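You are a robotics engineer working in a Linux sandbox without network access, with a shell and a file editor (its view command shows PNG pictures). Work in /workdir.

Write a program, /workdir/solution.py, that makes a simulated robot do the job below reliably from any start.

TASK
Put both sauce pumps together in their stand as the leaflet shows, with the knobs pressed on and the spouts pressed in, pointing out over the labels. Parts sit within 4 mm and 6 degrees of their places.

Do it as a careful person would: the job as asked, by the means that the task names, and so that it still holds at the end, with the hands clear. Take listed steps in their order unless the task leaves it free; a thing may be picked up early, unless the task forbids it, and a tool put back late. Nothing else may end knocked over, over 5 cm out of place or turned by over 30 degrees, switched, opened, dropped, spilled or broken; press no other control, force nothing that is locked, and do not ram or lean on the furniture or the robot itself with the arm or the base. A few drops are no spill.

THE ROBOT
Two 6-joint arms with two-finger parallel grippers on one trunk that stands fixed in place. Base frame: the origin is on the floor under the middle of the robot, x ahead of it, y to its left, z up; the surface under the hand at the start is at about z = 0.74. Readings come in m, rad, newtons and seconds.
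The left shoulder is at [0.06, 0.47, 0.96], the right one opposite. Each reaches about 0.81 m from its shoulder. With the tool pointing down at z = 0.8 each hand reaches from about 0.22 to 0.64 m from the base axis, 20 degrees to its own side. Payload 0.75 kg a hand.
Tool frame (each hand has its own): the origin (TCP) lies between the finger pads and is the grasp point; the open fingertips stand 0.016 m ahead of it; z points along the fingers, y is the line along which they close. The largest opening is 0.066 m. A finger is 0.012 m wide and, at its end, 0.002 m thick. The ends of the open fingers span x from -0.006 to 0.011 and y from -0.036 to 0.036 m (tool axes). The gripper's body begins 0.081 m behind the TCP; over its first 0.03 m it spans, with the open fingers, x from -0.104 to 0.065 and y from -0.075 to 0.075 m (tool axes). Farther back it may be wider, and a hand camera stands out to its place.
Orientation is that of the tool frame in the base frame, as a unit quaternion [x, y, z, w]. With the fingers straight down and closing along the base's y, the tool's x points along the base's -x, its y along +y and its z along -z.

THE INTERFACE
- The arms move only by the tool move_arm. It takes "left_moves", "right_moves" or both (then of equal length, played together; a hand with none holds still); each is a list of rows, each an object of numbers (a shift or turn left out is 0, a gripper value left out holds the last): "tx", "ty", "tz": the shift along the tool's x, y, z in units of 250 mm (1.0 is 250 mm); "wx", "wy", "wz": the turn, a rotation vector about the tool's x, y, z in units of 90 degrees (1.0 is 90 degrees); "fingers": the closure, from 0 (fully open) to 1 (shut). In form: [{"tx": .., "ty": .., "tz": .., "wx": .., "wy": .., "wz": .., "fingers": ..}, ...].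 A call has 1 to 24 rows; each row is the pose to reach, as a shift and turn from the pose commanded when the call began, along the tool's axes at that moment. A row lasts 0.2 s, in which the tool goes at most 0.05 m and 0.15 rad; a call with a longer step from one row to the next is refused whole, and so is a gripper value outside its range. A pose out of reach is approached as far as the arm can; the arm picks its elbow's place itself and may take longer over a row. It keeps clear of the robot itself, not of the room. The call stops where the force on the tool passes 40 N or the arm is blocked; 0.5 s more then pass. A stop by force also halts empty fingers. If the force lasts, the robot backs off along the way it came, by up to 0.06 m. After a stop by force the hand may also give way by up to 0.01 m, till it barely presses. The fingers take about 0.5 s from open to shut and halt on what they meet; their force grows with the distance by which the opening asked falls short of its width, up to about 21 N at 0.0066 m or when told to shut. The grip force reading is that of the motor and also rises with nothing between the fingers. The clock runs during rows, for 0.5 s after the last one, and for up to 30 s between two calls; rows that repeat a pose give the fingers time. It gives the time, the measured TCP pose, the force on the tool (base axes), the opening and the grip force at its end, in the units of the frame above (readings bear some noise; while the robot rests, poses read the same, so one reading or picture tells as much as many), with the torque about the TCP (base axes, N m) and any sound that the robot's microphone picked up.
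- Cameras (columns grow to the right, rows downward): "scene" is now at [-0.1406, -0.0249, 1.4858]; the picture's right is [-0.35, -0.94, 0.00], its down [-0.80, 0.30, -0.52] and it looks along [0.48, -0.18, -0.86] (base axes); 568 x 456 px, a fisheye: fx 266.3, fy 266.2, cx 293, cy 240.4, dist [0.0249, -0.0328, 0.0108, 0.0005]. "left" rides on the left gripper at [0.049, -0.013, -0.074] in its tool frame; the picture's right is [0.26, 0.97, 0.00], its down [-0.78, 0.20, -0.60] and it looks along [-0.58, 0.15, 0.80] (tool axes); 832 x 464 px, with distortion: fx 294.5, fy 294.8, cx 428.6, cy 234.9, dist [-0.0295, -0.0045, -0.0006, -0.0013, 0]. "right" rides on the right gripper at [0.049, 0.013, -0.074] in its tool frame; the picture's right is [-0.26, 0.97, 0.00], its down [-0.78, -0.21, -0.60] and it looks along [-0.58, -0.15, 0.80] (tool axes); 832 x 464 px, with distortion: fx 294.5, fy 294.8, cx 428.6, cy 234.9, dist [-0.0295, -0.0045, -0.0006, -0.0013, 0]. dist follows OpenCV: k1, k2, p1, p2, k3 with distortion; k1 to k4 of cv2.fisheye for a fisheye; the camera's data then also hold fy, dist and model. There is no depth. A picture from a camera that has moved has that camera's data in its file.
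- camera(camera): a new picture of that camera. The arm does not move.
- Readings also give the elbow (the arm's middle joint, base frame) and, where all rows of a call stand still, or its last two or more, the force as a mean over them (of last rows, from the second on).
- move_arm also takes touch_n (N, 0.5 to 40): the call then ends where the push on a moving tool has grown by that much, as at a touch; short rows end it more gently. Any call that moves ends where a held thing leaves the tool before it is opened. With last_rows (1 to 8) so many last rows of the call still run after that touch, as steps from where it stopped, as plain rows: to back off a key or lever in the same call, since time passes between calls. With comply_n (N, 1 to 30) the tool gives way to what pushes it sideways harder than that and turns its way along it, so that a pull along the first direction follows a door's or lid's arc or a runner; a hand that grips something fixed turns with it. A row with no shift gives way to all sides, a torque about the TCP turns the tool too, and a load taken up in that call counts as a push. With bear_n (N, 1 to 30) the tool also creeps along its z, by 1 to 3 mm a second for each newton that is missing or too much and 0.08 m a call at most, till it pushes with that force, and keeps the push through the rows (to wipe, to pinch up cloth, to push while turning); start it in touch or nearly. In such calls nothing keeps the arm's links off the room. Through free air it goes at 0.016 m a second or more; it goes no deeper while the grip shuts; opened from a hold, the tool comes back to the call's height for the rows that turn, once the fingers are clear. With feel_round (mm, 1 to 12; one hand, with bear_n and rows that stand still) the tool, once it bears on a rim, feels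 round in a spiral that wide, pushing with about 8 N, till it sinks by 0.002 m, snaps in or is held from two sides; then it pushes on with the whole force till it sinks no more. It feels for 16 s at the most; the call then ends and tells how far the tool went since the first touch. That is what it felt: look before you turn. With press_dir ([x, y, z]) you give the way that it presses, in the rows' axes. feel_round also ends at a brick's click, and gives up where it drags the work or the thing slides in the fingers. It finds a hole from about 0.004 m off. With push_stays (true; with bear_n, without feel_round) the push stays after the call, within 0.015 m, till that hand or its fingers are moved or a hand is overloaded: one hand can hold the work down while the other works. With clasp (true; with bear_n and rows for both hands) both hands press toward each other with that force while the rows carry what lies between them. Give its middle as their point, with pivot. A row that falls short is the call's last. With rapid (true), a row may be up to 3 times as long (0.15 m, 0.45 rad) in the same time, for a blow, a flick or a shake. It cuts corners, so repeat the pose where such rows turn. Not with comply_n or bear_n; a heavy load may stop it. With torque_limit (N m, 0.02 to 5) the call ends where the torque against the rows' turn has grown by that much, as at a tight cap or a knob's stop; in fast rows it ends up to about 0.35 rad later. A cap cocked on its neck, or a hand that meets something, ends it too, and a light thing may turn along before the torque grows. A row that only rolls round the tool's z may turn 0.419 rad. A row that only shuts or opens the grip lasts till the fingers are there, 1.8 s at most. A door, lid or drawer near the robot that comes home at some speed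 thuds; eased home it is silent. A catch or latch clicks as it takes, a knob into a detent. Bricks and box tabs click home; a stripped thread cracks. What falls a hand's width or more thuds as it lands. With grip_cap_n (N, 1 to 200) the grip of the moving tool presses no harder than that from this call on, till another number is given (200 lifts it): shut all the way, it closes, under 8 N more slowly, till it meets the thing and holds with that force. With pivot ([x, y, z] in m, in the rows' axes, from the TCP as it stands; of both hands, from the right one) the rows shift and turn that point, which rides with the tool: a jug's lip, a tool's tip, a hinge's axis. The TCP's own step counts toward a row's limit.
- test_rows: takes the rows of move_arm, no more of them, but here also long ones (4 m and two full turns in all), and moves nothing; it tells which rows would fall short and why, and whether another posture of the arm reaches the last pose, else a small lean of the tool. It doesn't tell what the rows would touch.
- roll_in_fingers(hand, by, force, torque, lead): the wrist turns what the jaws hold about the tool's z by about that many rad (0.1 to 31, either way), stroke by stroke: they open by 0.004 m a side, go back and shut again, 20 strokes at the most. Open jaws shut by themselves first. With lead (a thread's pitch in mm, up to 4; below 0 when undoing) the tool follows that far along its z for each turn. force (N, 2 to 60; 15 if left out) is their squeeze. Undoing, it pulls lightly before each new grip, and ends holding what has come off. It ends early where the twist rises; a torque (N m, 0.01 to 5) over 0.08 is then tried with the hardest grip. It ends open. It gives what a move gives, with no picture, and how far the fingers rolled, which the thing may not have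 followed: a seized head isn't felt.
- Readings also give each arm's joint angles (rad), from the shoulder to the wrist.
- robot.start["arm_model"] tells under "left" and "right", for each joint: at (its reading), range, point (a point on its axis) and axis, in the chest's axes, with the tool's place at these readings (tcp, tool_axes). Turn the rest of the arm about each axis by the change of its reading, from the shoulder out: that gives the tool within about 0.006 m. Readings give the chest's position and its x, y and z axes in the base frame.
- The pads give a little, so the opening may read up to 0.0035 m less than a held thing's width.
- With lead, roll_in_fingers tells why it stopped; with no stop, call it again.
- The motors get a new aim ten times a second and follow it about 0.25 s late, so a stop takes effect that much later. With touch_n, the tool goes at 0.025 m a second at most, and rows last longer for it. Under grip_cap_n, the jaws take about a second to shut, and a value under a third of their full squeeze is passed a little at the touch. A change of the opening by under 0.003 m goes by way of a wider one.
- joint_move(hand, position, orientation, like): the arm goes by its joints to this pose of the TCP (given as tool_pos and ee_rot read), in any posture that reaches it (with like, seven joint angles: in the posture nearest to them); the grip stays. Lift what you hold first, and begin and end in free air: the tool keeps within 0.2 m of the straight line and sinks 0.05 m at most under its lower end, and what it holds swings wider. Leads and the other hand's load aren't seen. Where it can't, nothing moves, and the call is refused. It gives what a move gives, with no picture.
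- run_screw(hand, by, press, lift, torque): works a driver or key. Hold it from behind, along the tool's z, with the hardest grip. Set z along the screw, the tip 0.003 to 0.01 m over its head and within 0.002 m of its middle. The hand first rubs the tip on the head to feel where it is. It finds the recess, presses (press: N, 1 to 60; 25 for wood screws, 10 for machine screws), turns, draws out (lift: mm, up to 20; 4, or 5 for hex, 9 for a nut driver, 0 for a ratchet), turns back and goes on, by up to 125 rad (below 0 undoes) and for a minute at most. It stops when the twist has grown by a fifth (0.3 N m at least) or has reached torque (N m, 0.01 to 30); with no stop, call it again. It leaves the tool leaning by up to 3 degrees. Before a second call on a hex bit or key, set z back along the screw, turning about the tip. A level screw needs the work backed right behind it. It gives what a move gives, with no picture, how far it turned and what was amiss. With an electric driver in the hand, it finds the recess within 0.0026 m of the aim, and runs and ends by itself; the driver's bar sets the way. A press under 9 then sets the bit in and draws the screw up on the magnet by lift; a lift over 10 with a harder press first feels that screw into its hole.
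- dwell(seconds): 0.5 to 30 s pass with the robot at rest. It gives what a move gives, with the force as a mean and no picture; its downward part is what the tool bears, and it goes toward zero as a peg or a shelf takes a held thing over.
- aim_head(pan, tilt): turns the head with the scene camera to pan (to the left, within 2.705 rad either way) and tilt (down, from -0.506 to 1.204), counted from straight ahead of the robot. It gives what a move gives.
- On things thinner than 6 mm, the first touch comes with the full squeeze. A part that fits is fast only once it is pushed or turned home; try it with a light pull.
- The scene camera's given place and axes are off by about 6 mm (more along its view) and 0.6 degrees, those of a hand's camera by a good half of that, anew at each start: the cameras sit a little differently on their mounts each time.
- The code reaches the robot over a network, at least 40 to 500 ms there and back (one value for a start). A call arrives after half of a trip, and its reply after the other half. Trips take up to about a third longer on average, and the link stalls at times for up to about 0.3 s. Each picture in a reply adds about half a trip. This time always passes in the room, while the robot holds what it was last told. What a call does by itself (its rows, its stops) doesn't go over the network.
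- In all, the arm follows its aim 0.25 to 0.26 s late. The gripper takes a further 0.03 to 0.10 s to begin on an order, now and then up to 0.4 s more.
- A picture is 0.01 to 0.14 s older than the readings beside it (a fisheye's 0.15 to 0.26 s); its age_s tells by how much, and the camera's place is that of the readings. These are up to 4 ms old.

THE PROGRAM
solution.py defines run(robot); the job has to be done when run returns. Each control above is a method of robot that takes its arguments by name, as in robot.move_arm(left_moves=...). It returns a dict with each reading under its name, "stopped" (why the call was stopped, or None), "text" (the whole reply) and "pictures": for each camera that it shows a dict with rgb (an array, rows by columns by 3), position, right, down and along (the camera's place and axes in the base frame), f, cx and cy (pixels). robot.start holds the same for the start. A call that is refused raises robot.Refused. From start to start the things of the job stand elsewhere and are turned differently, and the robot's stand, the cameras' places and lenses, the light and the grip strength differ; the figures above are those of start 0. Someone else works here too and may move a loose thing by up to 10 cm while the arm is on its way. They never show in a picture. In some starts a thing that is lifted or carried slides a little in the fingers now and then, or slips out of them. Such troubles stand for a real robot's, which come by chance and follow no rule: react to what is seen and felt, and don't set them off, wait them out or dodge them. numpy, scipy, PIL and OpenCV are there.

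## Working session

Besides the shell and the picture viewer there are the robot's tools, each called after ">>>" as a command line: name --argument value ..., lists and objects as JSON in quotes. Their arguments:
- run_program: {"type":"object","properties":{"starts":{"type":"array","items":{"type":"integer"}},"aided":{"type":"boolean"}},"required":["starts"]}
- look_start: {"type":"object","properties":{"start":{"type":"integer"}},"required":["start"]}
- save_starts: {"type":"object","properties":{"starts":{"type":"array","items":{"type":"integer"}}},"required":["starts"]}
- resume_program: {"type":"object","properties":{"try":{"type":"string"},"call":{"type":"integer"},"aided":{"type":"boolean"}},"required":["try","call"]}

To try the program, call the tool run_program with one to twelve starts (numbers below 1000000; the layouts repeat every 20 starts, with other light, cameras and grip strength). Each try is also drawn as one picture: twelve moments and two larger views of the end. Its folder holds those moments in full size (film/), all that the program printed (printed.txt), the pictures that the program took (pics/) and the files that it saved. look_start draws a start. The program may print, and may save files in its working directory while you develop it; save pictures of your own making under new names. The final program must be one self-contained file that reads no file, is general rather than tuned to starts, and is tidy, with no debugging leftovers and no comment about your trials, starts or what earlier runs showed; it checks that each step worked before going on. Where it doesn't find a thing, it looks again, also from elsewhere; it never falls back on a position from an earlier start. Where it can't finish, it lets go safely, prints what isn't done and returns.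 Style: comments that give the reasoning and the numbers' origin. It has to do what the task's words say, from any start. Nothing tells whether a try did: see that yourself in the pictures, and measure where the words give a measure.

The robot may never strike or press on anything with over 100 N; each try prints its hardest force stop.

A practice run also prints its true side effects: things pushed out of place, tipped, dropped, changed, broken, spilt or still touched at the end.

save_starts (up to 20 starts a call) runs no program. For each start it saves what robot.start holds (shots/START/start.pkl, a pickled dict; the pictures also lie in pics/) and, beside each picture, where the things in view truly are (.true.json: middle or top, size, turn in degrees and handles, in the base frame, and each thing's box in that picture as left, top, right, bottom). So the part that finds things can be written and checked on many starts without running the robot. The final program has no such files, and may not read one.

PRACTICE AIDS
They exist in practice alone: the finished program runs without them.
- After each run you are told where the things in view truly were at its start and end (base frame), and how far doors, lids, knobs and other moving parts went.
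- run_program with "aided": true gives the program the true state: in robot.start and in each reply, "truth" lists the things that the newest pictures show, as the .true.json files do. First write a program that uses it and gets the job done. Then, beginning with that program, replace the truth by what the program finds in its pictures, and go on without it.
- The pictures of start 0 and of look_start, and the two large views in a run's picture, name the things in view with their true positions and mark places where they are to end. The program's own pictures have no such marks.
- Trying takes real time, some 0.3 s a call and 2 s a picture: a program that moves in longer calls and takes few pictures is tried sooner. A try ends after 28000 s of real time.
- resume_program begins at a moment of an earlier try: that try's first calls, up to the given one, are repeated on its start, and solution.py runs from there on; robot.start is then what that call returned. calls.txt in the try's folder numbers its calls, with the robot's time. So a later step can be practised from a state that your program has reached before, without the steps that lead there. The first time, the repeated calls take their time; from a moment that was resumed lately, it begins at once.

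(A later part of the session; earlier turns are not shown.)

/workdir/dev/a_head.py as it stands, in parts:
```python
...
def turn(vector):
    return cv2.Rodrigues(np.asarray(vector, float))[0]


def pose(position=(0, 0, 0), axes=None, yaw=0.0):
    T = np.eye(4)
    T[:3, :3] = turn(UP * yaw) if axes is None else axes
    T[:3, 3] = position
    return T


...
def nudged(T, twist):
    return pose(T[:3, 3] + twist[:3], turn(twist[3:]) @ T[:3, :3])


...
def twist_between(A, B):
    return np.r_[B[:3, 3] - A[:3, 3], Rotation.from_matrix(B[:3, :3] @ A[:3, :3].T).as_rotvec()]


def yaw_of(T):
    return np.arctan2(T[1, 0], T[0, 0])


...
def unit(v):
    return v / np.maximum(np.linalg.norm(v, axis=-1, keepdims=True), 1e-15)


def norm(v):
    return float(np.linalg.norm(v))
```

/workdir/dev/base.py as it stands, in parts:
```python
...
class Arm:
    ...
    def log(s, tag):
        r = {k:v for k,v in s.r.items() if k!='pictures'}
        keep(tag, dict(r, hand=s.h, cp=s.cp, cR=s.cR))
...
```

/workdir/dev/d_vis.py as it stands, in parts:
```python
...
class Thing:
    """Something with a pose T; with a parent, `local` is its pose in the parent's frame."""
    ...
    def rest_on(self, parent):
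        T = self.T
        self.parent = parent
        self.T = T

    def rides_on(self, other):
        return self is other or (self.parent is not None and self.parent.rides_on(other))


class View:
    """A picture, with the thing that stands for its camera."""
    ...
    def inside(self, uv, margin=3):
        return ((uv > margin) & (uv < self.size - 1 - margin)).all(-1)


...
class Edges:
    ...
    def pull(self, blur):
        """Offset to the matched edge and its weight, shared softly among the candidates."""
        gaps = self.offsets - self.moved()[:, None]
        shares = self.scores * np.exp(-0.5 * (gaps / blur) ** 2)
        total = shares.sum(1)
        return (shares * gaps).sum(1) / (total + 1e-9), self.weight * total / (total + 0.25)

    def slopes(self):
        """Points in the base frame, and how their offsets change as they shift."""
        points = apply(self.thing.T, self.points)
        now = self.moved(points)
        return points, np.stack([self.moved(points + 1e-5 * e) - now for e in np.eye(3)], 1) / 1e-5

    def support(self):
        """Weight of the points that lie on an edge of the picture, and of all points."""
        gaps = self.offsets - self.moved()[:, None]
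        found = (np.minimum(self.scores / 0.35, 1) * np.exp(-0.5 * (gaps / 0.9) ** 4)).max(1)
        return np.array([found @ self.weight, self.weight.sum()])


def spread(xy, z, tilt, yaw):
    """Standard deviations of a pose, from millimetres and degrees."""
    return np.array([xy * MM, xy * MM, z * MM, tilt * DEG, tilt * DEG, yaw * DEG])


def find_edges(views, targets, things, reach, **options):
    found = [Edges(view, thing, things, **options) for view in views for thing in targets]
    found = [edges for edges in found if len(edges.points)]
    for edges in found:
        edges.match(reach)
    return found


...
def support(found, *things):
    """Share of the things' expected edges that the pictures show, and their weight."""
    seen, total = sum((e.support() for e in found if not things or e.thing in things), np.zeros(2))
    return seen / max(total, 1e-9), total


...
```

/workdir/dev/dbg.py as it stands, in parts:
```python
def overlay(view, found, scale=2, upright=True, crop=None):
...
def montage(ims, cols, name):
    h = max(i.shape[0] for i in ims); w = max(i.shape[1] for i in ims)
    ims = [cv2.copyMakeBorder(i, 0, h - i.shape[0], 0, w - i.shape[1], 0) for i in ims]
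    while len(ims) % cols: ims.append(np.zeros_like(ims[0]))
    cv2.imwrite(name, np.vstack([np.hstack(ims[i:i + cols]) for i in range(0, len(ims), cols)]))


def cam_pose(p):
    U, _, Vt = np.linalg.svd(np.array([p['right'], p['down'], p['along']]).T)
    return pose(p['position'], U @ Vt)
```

View /workdir/m1.png

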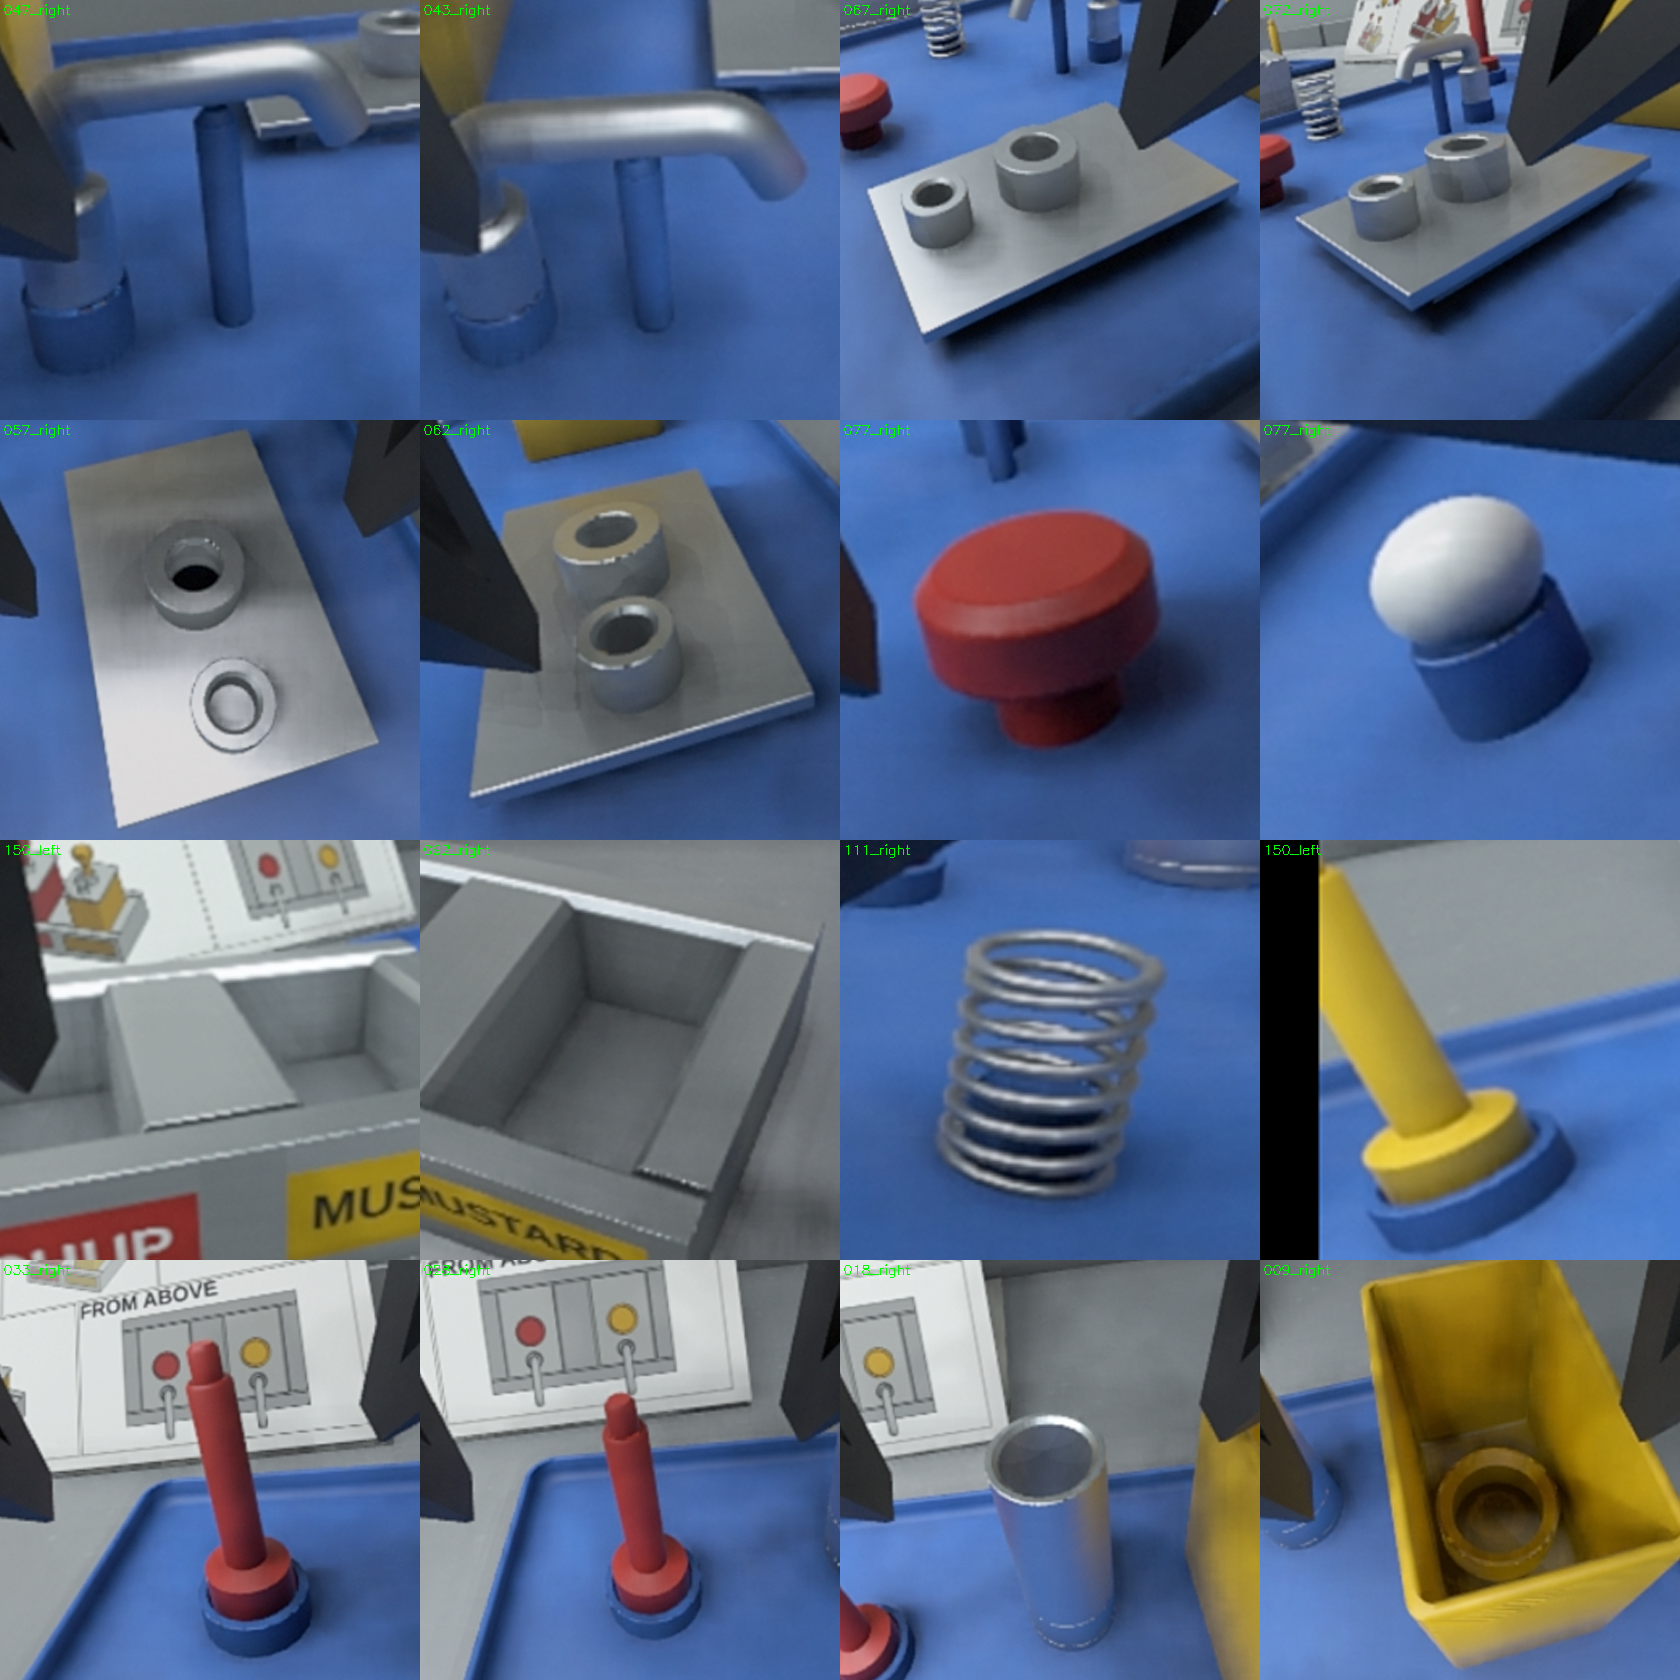

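```bash
cd /workdir; export OMP_NUM_THREADS=1; cat > dev/b_mesh.py <<'E'
# ---------------------------------------------------------------------------
# Shapes. Every thing is a set of skins, each stretched over a stack of rings.
# ---------------------------------------------------------------------------

GREY, BLUE, RED, YELLOW, STEEL, WHITE, BLACK = range(7)


class Mesh:
    """Four-sided faces and the edges between them, from (colour, rings in mm) pairs.

    Rings run anticlockwise and are stacked up the outside and down the inside."""

    def __init__(self, *skins, crease=32 * DEG):
        quads, normals, colours, ends, sides = [], [], [], [], []
        for colour, rings in skins:
            a = np.asarray(rings, float) * MM
            b = np.roll(a, -1, axis=1)
            q = np.stack([a[:-1], b[:-1], b[1:], a[1:]], axis=2)
            n = unit(np.cross(q[:, :, 2] - q[:, :, 0], q[:, :, 3] - q[:, :, 1]))
            quads.append(q.reshape(-1, 4, 3))
            normals.append(n.reshape(-1, 3))
            colours.append(np.full(n.shape[0] * n.shape[1], colour))
            ends += [np.stack([a[:-1], a[1:]], 2), np.stack([a[1:-1], b[1:-1]], 2)]
            sides += [np.stack([n, np.roll(n, 1, axis=1)], 2), np.stack([n[:-1], n[1:]], 2)]
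        self.quads, self.normals, self.colours = map(np.concatenate, (quads, normals, colours))
        self.ends = np.concatenate([e.reshape(-1, 2, 3) for e in ends])
        self.sides = np.concatenate([s.reshape(-1, 2, 3) for s in sides])
        self.crease = (self.sides[:, 0] * self.sides[:, 1]).sum(1) < np.cos(crease)
        self.corners = self.quads[:, 0]
        self.middle = (self.corners.min(0) + self.corners.max(0)) / 2
        self.radius = np.linalg.norm(self.quads - self.middle, axis=2).max()


def lathe(profile, x=0.0, n=28):
    """Rings of a round thing from (radius, height) pairs."""
    a = np.arange(n) * 2 * np.pi / n
    return [np.c_[x + r * np.cos(a), r * np.sin(a), np.full(n, z)] for r, z in profile]


def slab(profile, y=0.0, n=4):
    """Rings of a rounded rectangle from (half length, half width, corner radius, height)."""
    return [[(sx * (hx - r) + r * np.cos(a), y + sy * (hy - r) + r * np.sin(a), z)
             for k, (sx, sy) in enumerate([(1, 1), (-1, 1), (-1, -1), (1, -1)])
             for a in (k + np.linspace(0, 1, n)) * np.pi / 2] for hx, hy, r, z in profile]


def block(*levels):
    """Rings of a closed block from (x0, x1, y0, y1, height) rectangles."""
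    rings = [np.array([(x1, y1, z), (x0, y1, z), (x0, y0, z), (x1, y0, z)]) for x0, x1, y0, y1, z in levels]
    return [np.tile(rings[0].mean(0), (4, 1))] + rings + [np.tile(rings[-1].mean(0), (4, 1))]


def pipe(path, radius, square_to, n):
    """Rings of a pipe along a path that never runs in the direction `square_to`."""
    path = np.array(path, float)
    ahead = unit(np.gradient(path, axis=0))
    first = unit(np.cross(square_to, ahead))
    a = np.arange(n)[:, None] * 2 * np.pi / n
    rings = [p + radius * (np.cos(a) * u + np.sin(a) * np.cross(t, u)) for p, t, u in zip(path, ahead, first)]
    return [np.tile(path[0], (n, 1))] + rings + [np.tile(path[-1], (n, 1))]


E
cat > dev/geo.py <<'E'
import pickle, time, sys, json
for f in ['a_head','b_mesh','d_vis','dbg']: exec(open(f'/workdir/dev/{f}.py').read())
np.set_printoptions(precision=3, suppress=True, linewidth=200)
P0=dict(tx=165,ty=135,tr=15,tw=4,tz=10,tdy=10,
 jx=45,jy=28,jr=3.5,jh=95,jw=2.5,jc=0.8,sR=22,sr=16.5,sh=23,sc=5,
 br=15,bh=88,bi=12.5,bm=14,bc=2,bf=2,
 pr=12,ph=18.5,pd=5.9,ps=72.7,pt=4,pH=81,prR=15.6,prh=10,
 lx=46.5,ly=29.5,l0=8,l1=11,lpx=42,lpy=25,lR=12,lr=7,lH=25,lsx=-32.5,lsR=8.5,lsr=4.6,lsm=6,lsH=23,lsd=13,
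 kR=16,k0=12.8,k1=21.4,kT=12.9,kH=25,kr=8.9,
 ball=8,ballz=18,teeR=7.3,teeH=12,
 ux=21.5,uR=7.5,u0=11,u1=25,ur=4.5,uz=44.5,ub=7,ue=-14,uex=-24,uez=35,uhR=8,uhH=11,upx=-3,upH=40,upr=3,
 Sx=62,Sy=100,Sh=49,Si=42,SH=50,SI=43,wx=46,wy=29,wc=50,wo=4,wf=5,Lz0=13.6,Lz1=39.5,Ly0=8.7,Ly1=90,
 gR=10.3,gr=0.95,g0=1,g1=35,gN=7,gp=0)
def shapes(P):
    g=type('g',(),P); M={}
    for nm,s in (('left tray',1),('right tray',-1)):
        M[nm]=Mesh((BLUE,slab([(0,0,0,-4),(g.tx-1,g.ty-1,g.tr,-4),(g.tx,g.ty,g.tr,g.tz-1.5),(g.tx-1,g.ty-1,g.tr-1,g.tz),(g.tx-g.tw+1,g.ty-g.tw+1,g.tr-3,g.tz),(g.tx-g.tw,g.ty-g.tw,g.tr-4,g.tz-1.5),(g.tx-g.tw-1,g.ty-g.tw-1,g.tr-5,0),(0,0,0,0)],s*g.tdy,n=6)))
    for nm,c in (('red',RED),('yellow',YELLOW)):
        M[nm+' jar']=Mesh((c,slab([(0,0,0,0),(g.jx,g.jy,g.jr,0),(g.jx,g.jy,g.jr,g.jh-g.jc),(g.jx-g.jc,g.jy-g.jc,g.jr-g.jc,g.jh),(g.jx-g.jw,g.jy-g.jw,1,g.jh),(g.jx-g.jw,g.jy-g.jw,1,3),(0,0,0,3)])),
            (c,lathe([(g.sR,3),(g.sR,g.sh),(g.sR-0.8,g.sh),(g.sr,g.sh-g.sc),(g.sr,4),(0,4)])))
        M[nm+' piston']=Mesh((c,lathe([(0,0),(g.pr,0),(g.pr,g.ph),(g.pd,g.ph),(g.pd,g.ps-.5),(g.pt,g.ps),(g.pt,g.pH-1.3),(g.pt-1.3,g.pH),(0,g.pH)])))
        M[nm+' knob']=Mesh((c,lathe([(0,0),(g.kr,0),(g.kr,g.k0),(g.kR,g.k0),(g.kR,g.k1),(g.kT,g.kH),(0,g.kH)])))
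    M['ring']=Mesh((BLUE,lathe([(g.prR,-1),(g.prR,g.prh),(g.pr+0.7,g.prh),(g.pr+0.7,0)])))
    M['pump barrel']=Mesh((STEEL,lathe([(0,0),(g.br-g.bf,0),(g.br,g.bf),(g.br,g.bh),(g.bm,g.bh),(g.bi,g.bh-g.bc),(g.bi,10),(0,10)])))
    M['pump lid']=Mesh((STEEL,block((-g.lpx,g.lpx,-g.lpy,g.lpy,0),(-g.lpx,g.lpx,-g.lpy,g.lpy,g.l0),(-g.lx,g.lx,-g.ly,g.ly,g.l0),(-g.lx,g.lx,-g.ly,g.ly,g.l1))),
        (STEEL,lathe([(g.lR,g.l1-1),(g.lR,g.lH),(g.lr,g.lH),(g.lr,g.l1)])),(STEEL,lathe([(g.lsR,g.l1-1),(g.lsR,g.lsH),(g.lsm,g.lsH),(g.lsr,g.lsH-1.5),(g.lsr,g.lsd),(0,g.lsd)],g.lsx)))
    M['valve ball']=Mesh((WHITE,lathe([(g.ball*np.sin(a),g.ballz-g.ball*np.cos(a)) for a in np.linspace(0,np.pi,15)])))
    M['tee']=Mesh((BLUE,lathe([(0,0),(g.teeR,0),(g.teeR,g.teeH),(0,g.teeH)])))
    bend=[(g.ux-g.ub+g.ub*np.cos(a),0,g.uz-g.ub+g.ub*np.sin(a)) for a in np.linspace(0,np.pi/2,5)]
    d=unit(np.array([g.uex-g.ue,0,g.uez-g.uz])); c=np.array([g.ue,0,g.uz]); a=c+[4,0,0]; b=c+4*d
    down=[(1-t)**2*a+2*t*(1-t)*c+t*t*b for t in np.linspace(0,1,4)]
    M['pump spout']=Mesh((STEEL,lathe([(0,g.u0),(g.uR,g.u0),(g.uR,g.u1-1.5),(g.uR-1.5,g.u1),(0,g.u1)],g.ux)),
        (STEEL,pipe([(g.ux,0,g.u1-1)]+bend+down+[(g.uex,0,g.uez)],g.ur,(0,1,0),16)))
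    M['holder']=Mesh((BLUE,lathe([(0,0),(g.uhR,0),(g.uhR,g.uhH),(0,g.uhH)],g.ux)),(BLUE,lathe([(0,0),(g.upr,0),(g.upr,g.upH),(0,g.upH)],g.upx,16)))
    X,Y,a,b=g.Sx,g.Sy,g.wc-g.wy,g.wc+g.wy
    sk=[block((-X,-g.wx,-Y,Y,0),(-X,-g.wx,-Y,Y,g.Si),(-X,-X+.3,-Y,Y,g.Sh)),block((g.wx,X,-Y,Y,0),(g.wx,X,-Y,Y,g.Si),(X-.3,X,-Y,Y,g.Sh)),
        block((-g.wx,g.wx,-a,a,0),(-g.wx,g.wx,-a,a,g.SI),(-g.wx,g.wx,-a+g.wo,a-g.wo,g.SH)),
        block((-g.wx,g.wx,b,Y,0),(-g.wx,g.wx,b,Y,g.SI),(-g.wx,g.wx,b+g.wo,Y,g.SH)),block((-g.wx,g.wx,-Y,-b,0),(-g.wx,g.wx,-Y,-b,g.SI),(-g.wx,g.wx,-Y,-b-g.wo,g.SH))]
    sk+=[block((-g.wx,g.wx,y0,y1,0),(-g.wx,g.wx,y0,y1,g.wf)) for y0,y1 in((a,b),(-b,-a))]
    M['pump stand']=Mesh(*[(STEEL,s) for s in sk],*[(c,block((-X-.2,-X+1,y0,y1,g.Lz0),(-X-.2,-X+1,y0,y1,g.Lz1))) for c,y0,y1 in((RED,g.Ly0,g.Ly1),(YELLOW,-g.Ly1,-g.Ly0))],crease=20*DEG)
    t=np.linspace(0,1,113); a=2*np.pi*g.gN*t+g.gp
    M['pump spring']=Mesh((STEEL,pipe(np.c_[g.gR*np.cos(a),g.gR*np.sin(a),g.g0+(g.g1-g.g0)*t],g.gr,UP,6)),crease=np.pi)
    return M
def load(run):
    L=pickle.load(open(f'/workdir/runs/{run}/log.pkl','rb')); out=[]; rr=L[0][1]
    for tag,r in L:
        if tag!='cam': rr=r
        elif True:
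            for h,p in r['pictures'].items():
                if h!='scene': out.append((h,p,rr,r.get('truth')))
    return L[0][1],out
def scene(M):
    th=[]
    for s,y0,nm in ((-1,-0.325,'right tray'),(1,0.225,'left tray')):
        tr=Thing(nm,M[nm],pose((0.575,y0,0.744))); th.append(tr)
        own,oth=('yellow','red') if s<0 else ('red','yellow')
        for n,x,y in [(own+' jar',.085,.075),('pump barrel',.11,0),(oth+' piston',.1,-.075),('ring',.1,-.075),('pump lid',-.06,.075),(oth+' knob',-.1,-.007),('valve ball',-.11,-.075),('tee',-.11,-.075),('pump spout',.004,-.007),('holder',.004,-.007),('pump spring',-.035,-.075)]:
            th.append(Thing(n,M[n],pose((x,y*s,0)),tr))
    th.append(Thing('pump stand',M['pump stand'],pose((0.525,-0.061,0.74),yaw=-16*DEG)))
    return th
def hand(h,p,rr):
    Tt=pose(rr[h+'_tool_pos'],Rotation.from_quat(rr[h+'_ee_rot']).as_matrix())
    tool=Thing('tool',None,Tt); cam=Thing('cam',None,inv(Tt)@cam_pose(p),tool)
    fs=[Thing('finger',finger(s),pose((0,s*rr[h+'_finger_gap']/2,0)),tool) for s in(1,-1)]
    return tool,View(p,cam),fs
def bundle(items, th, P, names, free, reach, blurs, skip=(), psd=2.0, verbose=True, shapes=shapes, exp=None):
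    M=shapes(P)
    for t in th: t.mesh=M[t.name]
    found=[]
    for it in items:
        sc=it.get('things') or [t for t in th if t not in it.get('hide',())]
        found+=find_edges([it['v']],[t for t in sc if t.name not in skip],sc+it['fs'],reach)
    found=[e for e in found if len(e.points)]
    D={}
    for n in names:
        Q=dict(P); Q[n]+=0.02; M2=shapes(Q)
        D[n]={k:(M2[k].ends-M[k].ends)/0.02 for k in M if np.abs(M2[k].ends-M[k].ends).max()>1e-9}
    ents=list(free); N=6*len(ents)+len(names); idx={t:6*i for i,t in enumerate(ents)}
    dp=np.zeros(len(names)); exp={t:t.local for t in ents}|(exp or {})
    for e in found:
        e.dP=np.zeros((len(names),len(e.points),3)); e.p0=e.points.copy()
        for j,n in enumerate(names):
            d=D[n].get(e.thing.name)
            if d is not None: e.dP[j]=d[e.edge,0]*(1-e.share)+d[e.edge,1]*e.share
    for blur in blurs:
        st=np.r_[1/np.concatenate([free[t] for t in ents])**2,np.full(len(names),1/psd**2)]
        H=np.diag(st); g=st*np.r_[np.concatenate([twist_between(t.T,exp[t] if t.parent is None else t.parent.T@exp[t]) for t in ents]),-dp]
        for e in found:
            gap,w=e.pull(blur); pts,sl=e.slopes(); cols=[];Js=[]
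            for t in ents:
                k=e.thing.rides_on(t)-e.view.camera.rides_on(t)
                if k: cols+=list(range(idx[t],idx[t]+6)); Js.append(k*np.c_[sl,np.cross(pts-t.at,sl)])
            cols+=list(range(6*len(ents),N)); Js.append(((e.dP@e.thing.T[:3,:3].T)*sl).sum(2).T)
            J=np.concatenate(Js,1); W=J.T*w/(2*blur)**2
            H[np.ix_(cols,cols)]+=W@J; g[cols]+=W@gap
        s=np.linalg.solve(H,g)
        for t in sorted(ents,key=lambda t:-sum(map(t.rides_on,ents))): t.T=nudged(t.T,s[idx[t]:idx[t]+6])
        dp+=s[6*len(ents):]
        for e in found: e.points=e.p0+np.tensordot(dp,e.dP,1)
    sd=np.sqrt(np.diag(np.linalg.inv(H)))[6*len(ents):]
    for n,d in zip(names,dp): P[n]=float(P[n]+d)
    M=shapes(P)
    for t in th: t.mesh=M[t.name]
    if verbose: print(' '.join(f'{n}={P[n]:.2f}({s:.2f})' for n,s in zip(names,sd)),'| support %.3f'%support(found)[0])
    return found
def finger(sign,grow=1.0):
    st=[(-85,-27,27,42),(-50,-27,27,32),(-30,-19,19,18),(16+grow,-6,6,2)]
    rings=[[(0,0,-85)]*4]+[[(x1+grow,t+grow,z),(x0-grow,t+grow,z),(x0-grow,-grow*.5,z),(x1+grow,-grow*.5,z)] for z,x0,x1,t in st]+[[(0,1,16+grow)]*4]
    r=np.array(rings,float)
    if sign<0: r=r*[1,-1,1]; r=r[:,::-1]
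    return Mesh((BLACK,r))
def setup(state):
    P,Ts,S2=pickle.load(open(state,'rb')); P=P0|P
    M=shapes(P); th=scene(M)
    stand2=Thing('pump stand',M['pump stand'],S2); stand1=th[-1]; th.append(stand2)
    st,V=load('006_start0'); items=[]
    for i,(h,p,rr,tru) in enumerate(V):
        if i in(18,25,26): continue
        tool,v,fs=hand(h,p,rr); it=dict(i=i,h=h,tool=tool,v=v,fs=fs,hide=[stand1 if i>=18 else stand2],T0=tool.T,rr=rr); items.append(it)
        tool.T=Ts[len(items)-1]
    return P,th,items,stand2
def show(items,th,ids,scale=1,cols=2,crops=None,name='m1.png'):
    ims=[]
    for k,i in enumerate(ids):
        it=[x for x in items if x['i']==i][0]; sc=it.get('things') or [t for t in th if t not in it['hide']]
        if crops: x,y,h=crops[k]; ims.append(overlay(it['v'],find_edges([it['v']],sc,sc+it['fs'],3),scale/h/2,crop=(x-h,y-h,x+h,y+h)))
        else: ims.append(overlay(it['v'],find_edges([it['v']],sc,sc+it['fs'],3),scale))
    montage(ims,cols,'/workdir/'+name)
SH={'left':np.array([.06,.47,.96]),'right':np.array([.06,-.47,.96])}
def chain(h,q):
    T=pose(SH[h]); fr=[]
    for k,(ax,link) in enumerate([(2,(0,0,0)),(1,(.06,0,.3)),(1,(0,0,.3)),(2,(0,0,0)),(1,(0,0,0)),(2,(0,0,.1997))]):
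        fr.append((T[:3,3],T[:3,ax]))
        R=turn(np.eye(3)[ax]*q[k]); T=T@pose(R@link,R)
    J=np.array([np.r_[np.cross(a,T[:3,3]-p),a] for p,a in fr]).T
    return T,J
def offsets_fit(items,bad=(),verbose=False):
    out={}
    for h in('right','left'):
        its=[it for it in items if it['h']==h]; A=[];b=[]
        for it in its:
            q=np.array(it['rr'][h+'_joint angles'])[[0,1,3,4,5,6]]*([-1,1,1,-1,1,-1] if h=='left' else 1)
            T,J=chain(h,q); R=T[:3,:3]
            A.append(np.c_[J,np.r_[R,np.zeros((3,3))],np.r_[np.zeros((3,3)),R]]);b.append(twist_between(it['T0'],it['tool'].T))
        W=np.array([1,1,1,.15,.15,.15])/0.001; A=np.array(A);b=np.array(b); use=np.array([it['i'] not in bad for it in its])
        Aw=(A*W[:,None])[use].reshape(-1,12);bw=(b*W)[use].ravel()
        x=np.linalg.solve(Aw.T@Aw+np.diag(1/np.r_[[.05]*6,[.003]*3,[.006]*3]**2),Aw.T@bw)
        if verbose: print(h,np.round(x*1000,1))
        for it,a,e in zip(its,A,b):
            out[it['tool']]=nudged(it['T0'],a@x)
            if verbose: print(it['i'],np.round((e-a@x)*1000,1))
    return out
E
cat > /tmp/t.py <<'E'
exec(open('dev/geo.py').read())
Pold,Ts,S2=pickle.load(open('dev/state2.pkl','rb')); print({k:round(v,1) for k,v in Pold.items()})
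pickle.dump(({},Ts,S2),open('/tmp/s.pkl','wb'))
P,th,items,stand2=setup('/tmp/s.pkl')
ex=offsets_fit(items,(11,12,13,14,24))
for it in items:
    if it['i'] in(11,12,13,14,24): it['tool'].T=ex[it['tool']]
show(items,th,[11,13,14,24,9,19,27,32])
pickle.dump((P,[it['tool'].T for it in items],stand2.T),open('/tmp/s.pkl','wb'))
E
python3 /tmp/t.py
```

```text
{'tx': 164.7, 'ty': 131.2, 'tr': 5.5, 'th': 12, 'tw': 2.0, 'tz': 9.8, 'tdx': 0.3, 'tdy': -0.0, 'jx': 45, 'jy': 28, 'jr': 3.5, 'jh': 95, 'jw': 2.6, 'jc': 0.8, 'sR': 22.0, 'sr': 16.6, 'sh': 22.8, 'sc': 3, 'br': 15, 'bh': 88, 'bi': 12.5, 'bm': 13.9, 'bc': 2, 'bf': 2, 'pr': 12.0, 'ph': 18.4, 'pd': 5.9, 'ps': 72.7, 'pt': 4.0, 'pH': 81, 'prR': 15.6, 'prh': 10.1, 'lx': 46.5, 'ly': 29.5, 'l0': 9.2, 'l1': 9.1, 'lpx': 42, 'lpy': 25, 'lR': 12.0, 'lr': 7.0, 'lH': 25, 'lsx': -32.5, 'lsR': 8.0, 'lsr': 5.6, 'lsH': 22.9, 'kR': 16, 'k0': 12.8, 'k1': 21.4, 'kT': 12.9, 'kH': 25, 'kr': 8.9, 'ball': 8, 'ballz': 18, 'teeR': 7.3, 'teeH': 15.3, 'ux': 21.5, 'uR': 7.5, 'u0': 10, 'u1': 25, 'ur': 4.5, 'uz': 44.5, 'ue': -13, 'uex': -22, 'uez': 35, 'uhR': 8, 'uhH': 10, 'upx': -3.1, 'upH': 40, 'Sx': 62, 'Sy': 100, 'Sh': 48.7, 'SH': 50, 'wx': 49.9, 'wy': 30.9, 'wc': 49.8, 'wf': 4, 'wo': 4, 'Lz0': 13.6, 'Lz1': 39.6, 'Ly0': 8.7, 'Ly1': 89.9, 'gR': 11, 'gH': 36}
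```

View /workdir/m1.png

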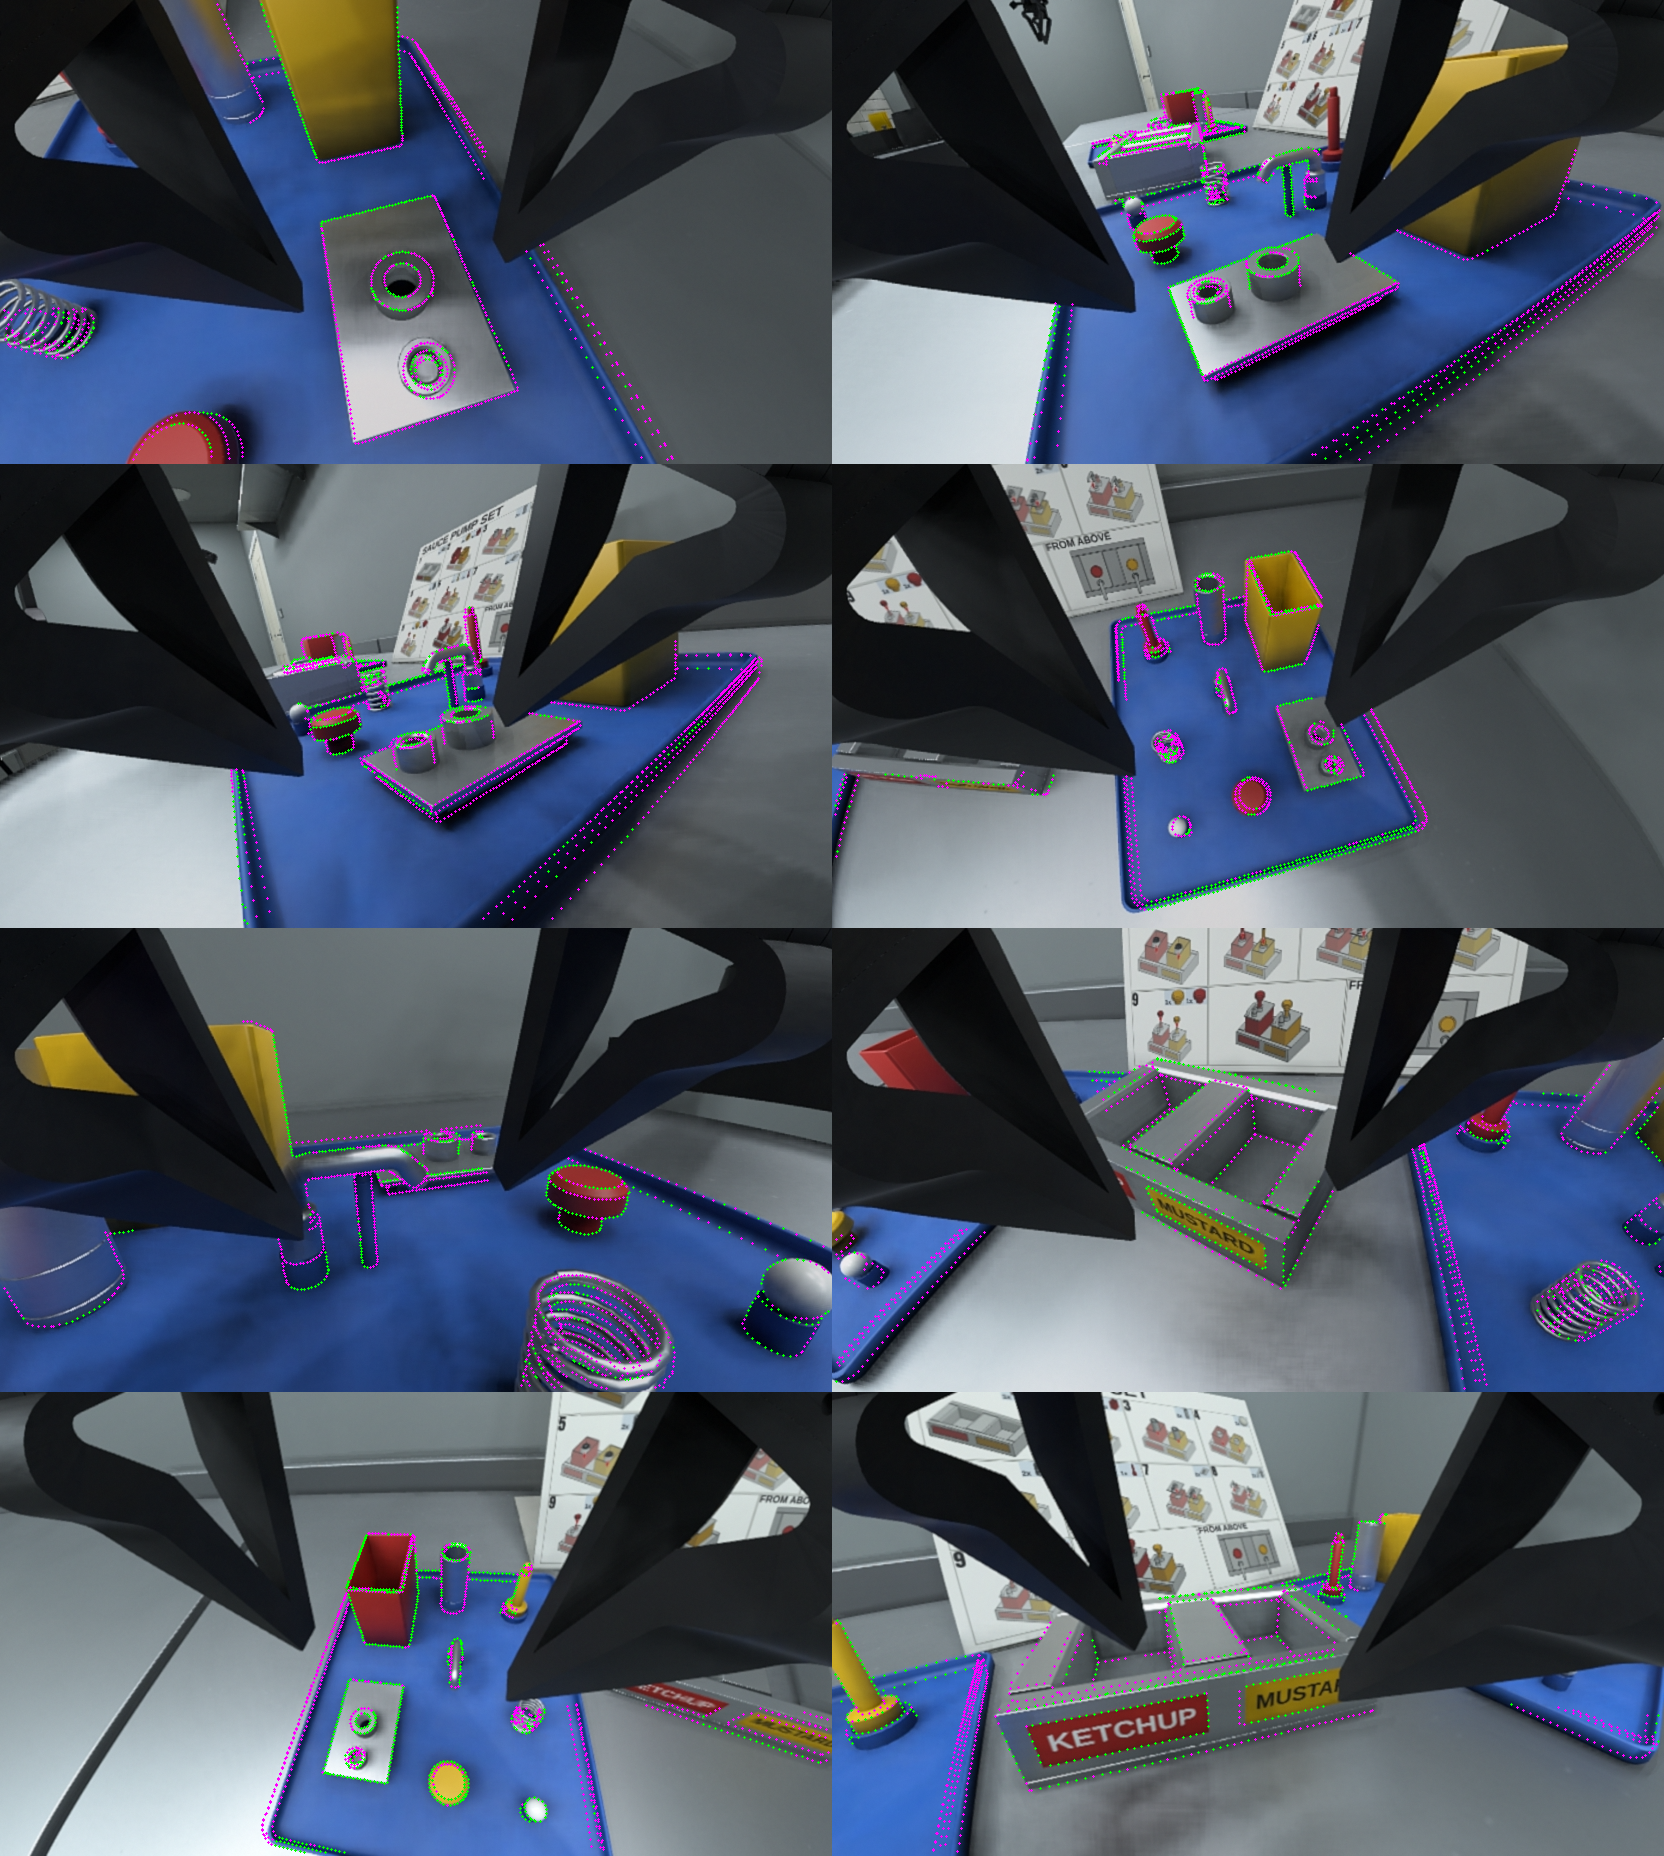

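```bash
cd /workdir; export OMP_NUM_THREADS=1; cat > /tmp/t.py <<'E'
exec(open('dev/geo.py').read())
P,th,items,stand2=setup('/tmp/s.pkl')
P.update(tdy=0,ty=135,tr=12,tw=3)
for t in th:
    if t.name in('ring','tee','holder'): t.rest_on(th[th.index(t)-1])
names='tx ty tr tw tz tdy jw jr sR sr sh sc bm pr ph pd ps pt prR prh l0 l1 lR lr lsx lsR lsm lsH k0 k1 kT kr teeR teeH ux uR u0 u1 ur uz ub ue uex uez uhR uhH upx upr Sh Si SI wx wy wc wo wf Lz0 Lz1 Ly0 Ly1'.split()
t0=time.time()
for k,(reach,bl) in enumerate([(10,[6,4,3,2]),(6,[3,2,1.5,1.2]),(4,[2,1.5,1,1]),(3,[1.2,1,.8,.7]),(3,[1,.8,.7,.7])]):
    ex=offsets_fit(items)
    free={it['tool']:spread(2,2,.6,.6) for it in items}; free[stand2]=spread(2,.01,.01,1)
    for t in th:
        if t.parent is not None and t.name not in('ring','tee','holder','pump spring'): free[t]=spread(.3,.01,.01,.3)
    bundle(items,th,P,names,free,reach,bl,skip=('pump spring',),exp=ex,psd=1.5)
    print(time.time()-t0)
for t in th:
    if t in free and t.parent: print(t.name,t.local[:3,3]*1000,yaw_of(t.local)/DEG)
offsets_fit(items,verbose=True)
pickle.dump((P,[it['tool'].T for it in items],stand2.T),open('/tmp/s3.pkl','wb'))
show(items,th,[11,13,14,24,9,19,27,32])
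E
python3 /tmp/t.py
```

```text
tx=164.86(0.17) ty=135.01(0.13) tr=11.44(0.55) tw=2.15(0.11) tz=9.39(0.13) tdy=4.44(0.13) jw=2.30(0.10) jr=3.30(0.26) sR=22.09(0.24) sr=16.87(0.34) sh=23.63(0.65) sc=4.83(1.02) bm=14.34(0.32) pr=12.06(0.14) ph=18.28(0.33) pd=5.82(0.09) ps=72.26(0.34) pt=3.91(0.18) prR=15.65(0.25) prh=9.73(0.32) l0=7.13(0.26) l1=9.90(0.18) lR=11.86(0.19) lr=6.97(0.30) lsx=-31.65(0.24) lsR=8.54(0.22) lsm=5.80(0.30) lsH=22.03(0.32) k0=12.65(0.30) k1=21.55(0.26) kT=12.92(0.17) kr=8.99(0.25) teeR=7.46(0.21) teeH=11.98(0.52) ux=21.40(0.33) uR=7.12(0.24) u0=11.21(0.70) u1=27.66(0.68) ur=4.12(0.11) uz=44.26(0.24) ub=6.69(0.91) ue=-15.81(0.84) uex=-25.70(0.61) uez=33.68(0.60) uhR=8.33(0.31) uhH=11.38(0.98) upx=-3.68(0.36) upr=3.31(0.20) Sh=48.65(0.24) Si=45.38(0.47) SI=45.33(0.56) wx=46.89(0.35) wy=29.54(0.39) wc=50.21(0.30) wo=2.42(0.55) wf=6.09(0.77) Lz0=14.29(0.38) Lz1=40.24(0.32) Ly0=9.85(0.53) Ly1=90.12(0.38) | support 0.596
9.580160856246948
tx=164.95(0.11) ty=135.18(0.08) tr=11.45(0.31) tw=2.03(0.05) tz=9.65(0.07) tdy=5.09(0.09) jw=2.37(0.07) jr=3.32(0.17) sR=21.95(0.16) sr=16.68(0.21) sh=23.85(0.44) sc=4.51(0.73) bm=14.38(0.24) pr=12.03(0.09) ph=18.15(0.21) pd=5.86(0.05) ps=72.09(0.22) pt=3.90(0.11) prR=15.68(0.16) prh=9.79(0.20) l0=7.68(0.22) l1=10.27(0.11) lR=11.87(0.12) lr=7.00(0.19) lsx=-31.29(0.15) lsR=8.86(0.13) lsm=5.91(0.19) lsH=22.03(0.19) k0=12.83(0.18) k1=21.80(0.16) kT=13.00(0.10) kr=8.94(0.14) teeR=7.45(0.13) teeH=11.86(0.33) ux=21.40(0.26) uR=7.26(0.14) u0=11.32(0.49) u1=29.16(0.34) ur=4.38(0.07) uz=43.95(0.15) ub=6.62(0.60) ue=-17.26(0.52) uex=-25.64(0.42) uez=33.12(0.41) uhR=8.41(0.17) uhH=11.41(0.65) upx=-3.66(0.28) upr=3.45(0.12) Sh=49.40(0.18) Si=46.93(0.28) SI=45.64(0.37) wx=46.78(0.24) wy=29.46(0.28) wc=50.18(0.19) wo=2.46(0.37) wf=6.85(0.52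) Lz0=15.07(0.23) Lz1=40.80(0.20) Ly0=10.07(0.30) Ly1=90.11(0.22) | support 0.678
17.771974086761475
tx=165.07(0.10) ty=135.23(0.07) tr=11.45(0.26) tw=2.00(0.04) tz=9.75(0.06) tdy=5.25(0.08) jw=2.42(0.06) jr=3.36(0.14) sR=21.91(0.14) sr=16.65(0.18) sh=23.89(0.39) sc=4.48(0.64) bm=14.60(0.20) pr=12.02(0.07) ph=18.18(0.18) pd=5.87(0.04) ps=72.07(0.19) pt=3.91(0.09) prR=15.69(0.13) prh=9.91(0.17) l0=6.73(0.14) l1=10.28(0.09) lR=11.90(0.10) lr=7.04(0.16) lsx=-31.20(0.12) lsR=8.84(0.11) lsm=6.11(0.15) lsH=22.21(0.16) k0=12.86(0.15) k1=21.82(0.13) kT=13.03(0.09) kr=8.90(0.12) teeR=7.42(0.10) teeH=11.93(0.28) ux=21.43(0.25) uR=7.29(0.11) u0=11.18(0.44) u1=29.17(0.31) ur=4.46(0.06) uz=43.93(0.13) ub=6.65(0.53) ue=-18.06(0.45) uex=-24.89(0.35) uez=32.49(0.31) uhR=8.44(0.15) uhH=11.28(0.59) upx=-3.60(0.26) upr=3.49(0.10) Sh=49.65(0.16) Si=47.13(0.23) SI=45.77(0.31) wx=46.40(0.21) wy=29.32(0.23) wc=50.14(0.16) wo=2.61(0.31) wf=7.21(0.45) Lz0=15.22(0.19) Lz1=40.90(0.17) Ly0=10.10(0.25) Ly1=90.07(0.18) | support 0.699
26.77070641517639
tx=165.22(0.07) ty=135.33(0.05) tr=11.55(0.20) tw=1.99(0.03) tz=9.78(0.05) tdy=5.40(0.07) jw=2.42(0.04) jr=3.35(0.10) sR=21.90(0.10) sr=16.63(0.13) sh=23.86(0.30) sc=4.47(0.49) bm=14.69(0.15) pr=12.00(0.05) ph=18.13(0.13) pd=5.88(0.03) ps=72.06(0.14) pt=3.92(0.06) prR=15.71(0.10) prh=9.91(0.12) l0=6.73(0.12) l1=10.26(0.07) lR=11.92(0.08) lr=7.09(0.12) lsx=-31.23(0.09) lsR=8.80(0.08) lsm=6.15(0.11) lsH=22.25(0.12) k0=12.83(0.11) k1=21.83(0.09) kT=13.03(0.07) kr=8.92(0.08) teeR=7.45(0.08) teeH=12.02(0.20) ux=21.49(0.23) uR=7.30(0.09) u0=11.11(0.35) u1=29.06(0.23) ur=4.48(0.04) uz=43.89(0.10) ub=6.80(0.38) ue=-18.27(0.36) uex=-24.66(0.29) uez=32.30(0.23) uhR=8.46(0.11) uhH=11.07(0.44) upx=-3.54(0.24) upr=3.50(0.07) Sh=49.82(0.12) Si=46.93(0.17) SI=45.79(0.22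) wx=45.79(0.17) wy=29.24(0.16) wc=50.12(0.11) wo=2.72(0.22) wf=7.49(0.33) Lz0=15.18(0.14) Lz1=40.88(0.13) Ly0=10.11(0.17) Ly1=90.11(0.14) | support 0.710
40.934207916259766
tx=165.30(0.08) ty=135.37(0.05) tr=11.54(0.21) tw=1.94(0.04) tz=9.80(0.05) tdy=5.56(0.07) jw=2.40(0.04) jr=3.31(0.10) sR=21.88(0.10) sr=16.62(0.13) sh=23.93(0.30) sc=4.51(0.48) bm=14.74(0.13) pr=12.01(0.05) ph=18.08(0.13) pd=5.88(0.03) ps=72.01(0.14) pt=3.91(0.06) prR=15.71(0.10) prh=9.84(0.13) l0=6.62(0.12) l1=10.30(0.07) lR=11.87(0.08) lr=7.12(0.12) lsx=-31.23(0.09) lsR=8.80(0.08) lsm=6.16(0.11) lsH=22.34(0.12) k0=12.84(0.11) k1=21.85(0.09) kT=13.05(0.07) kr=8.93(0.08) teeR=7.45(0.08) teeH=12.04(0.20) ux=21.55(0.23) uR=7.32(0.08) u0=11.04(0.35) u1=28.99(0.22) ur=4.49(0.04) uz=43.84(0.10) ub=7.01(0.36) ue=-18.29(0.36) uex=-24.71(0.30) uez=32.17(0.24) uhR=8.48(0.11) uhH=10.81(0.45) upx=-3.49(0.24) upr=3.50(0.07) Sh=49.85(0.12) Si=46.82(0.17) SI=45.75(0.22) wx=45.32(0.16) wy=29.23(0.16) wc=50.14(0.12) wo=2.75(0.22) wf=7.72(0.33) Lz0=15.14(0.14) Lz1=40.85(0.13) Ly0=10.12(0.18) Ly1=90.19(0.14) | support 0.709
56.879908323287964
yellow jar [ 85.676 -75.888   0.006] 0.27228988290084044
pump barrel [110.674  -1.45    0.004] -0.16604979083291785
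red piston [99.832 74.711  0.   ] -0.02635227086118119
pump lid [-60.041 -76.2    -0.006] 0.026567775203518072
red knob [-100.69     6.27    -0.008] -0.056575377118056436
valve ball [-110.726   74.713   -0.004] 0.059495356798596175
pump spout [ 3.763  6.307 -0.001] 0.06335319310305096
red jar [85.737 75.678 -0.   ] 0.30379664769381476
pump barrel [110.576   1.396   0.001] -0.02970017726846441
yellow piston [100.064 -74.599   0.001] 0.02664139754916468
pump lid [-60.108  76.092  -0.002] -0.04443669338580617
yellow knob [-100.125   -7.021   -0.   ] 0.04885664433403407
valve ball [-110.081  -75.048   -0.001] 0.01600472304258038
pump spout [ 4.018 -6.996 -0.001] 0.15756343588194657
right [-23.8   8.1 -16.8  58.8  28.3 -50.4  -1.3   0.4   3.4  -2.8   0.7  -0.7]
0 [ 1.1 -1.1  0.1 -1.6  2.1  4.5]
1 [ 1.2 -0.6 -0.2 -3.9  2.9  3.9]
2 [ 1.4 -0.4 -0.4 -2.5  4.6  3.3]
3 [ 1.5  0.4 -0.  -0.9  4.1  1.9]
4 [ 1.4  0.8 -0.8  3.4  6.4  2.2]
5 [ 1.   1.1 -0.9 -0.6 -0.7 -0.8]
6 [ 1.   1.7 -0.7  5.8 -0.2 -1. ]
7 [ 1.   0.1  0.3  3.3  0.  -5.8]
8 [ 1.   0.8  0.6 -1.8 16.  -1.4]
9 [ 1.1  0.8  0.7 -3.2 11.3 -1.7]
10 [ 0.2 -0.1  0.1 -4.9  3.5  1.7]
11 [ 0.1 -1.2 -0.4  2.   2.7  4.1]
12 [-0.5 -0.8 -1.7  6.7  3.2  1.7]
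13 [ 0.4 -0.6 -0.7  4.4  2.  -0.2]
14 [-0.1 -0.9 -0.3  4.6  5.   1.4]
15 [-0.4 -1.1 -0.2  4.4  0.7 -1.5]
16 [-1.  -0.7 -0.1  4.6  2.6  0.4]
17 [-1.1  0.1  0.   6.2  1.   2.7]
19 [-0.3  0.5  0.5  4.2 -5.6 -0.9]
20 [-0.5  0.3  0.3  8.2 -1.3 -0.8]
21 [-0.6  0.6  0.9 -0.9  4.4 -1.9]
22 [-1.6  1.   0.3 10.   2.   2.4]
23 [-0.3 -2.   2.7  3.6  2.8 -1.1]
24 [-1.4 -1.3 -0.4 -6.2 -4.5  0.2]
left [-26.9  26.8 -43.6  89.3  34.6  65.4   1.3   0.2   6.4  -8.8   4.9   0.9]
27 [-2.1 -1.7 -0.4 10.1 -0.1  1.3]
28 [-1.1 -0.  -0.   4.9  1.   2.7]
29 [ 1.4 -1.4  2.   0.9  1.5  2.2]
30 [ 0.9 -0.5  1.4  1.3  3.6 -3.3]
31 [ 0.8 -0.1 -2.2  2.2 -1.6 -0.6]
32 [ 1.4  1.3 -0.5  2.6 -1.4 -3.6]
33 [ 1.   0.4 -0.3 -1.6  6.7 -1.2]
```

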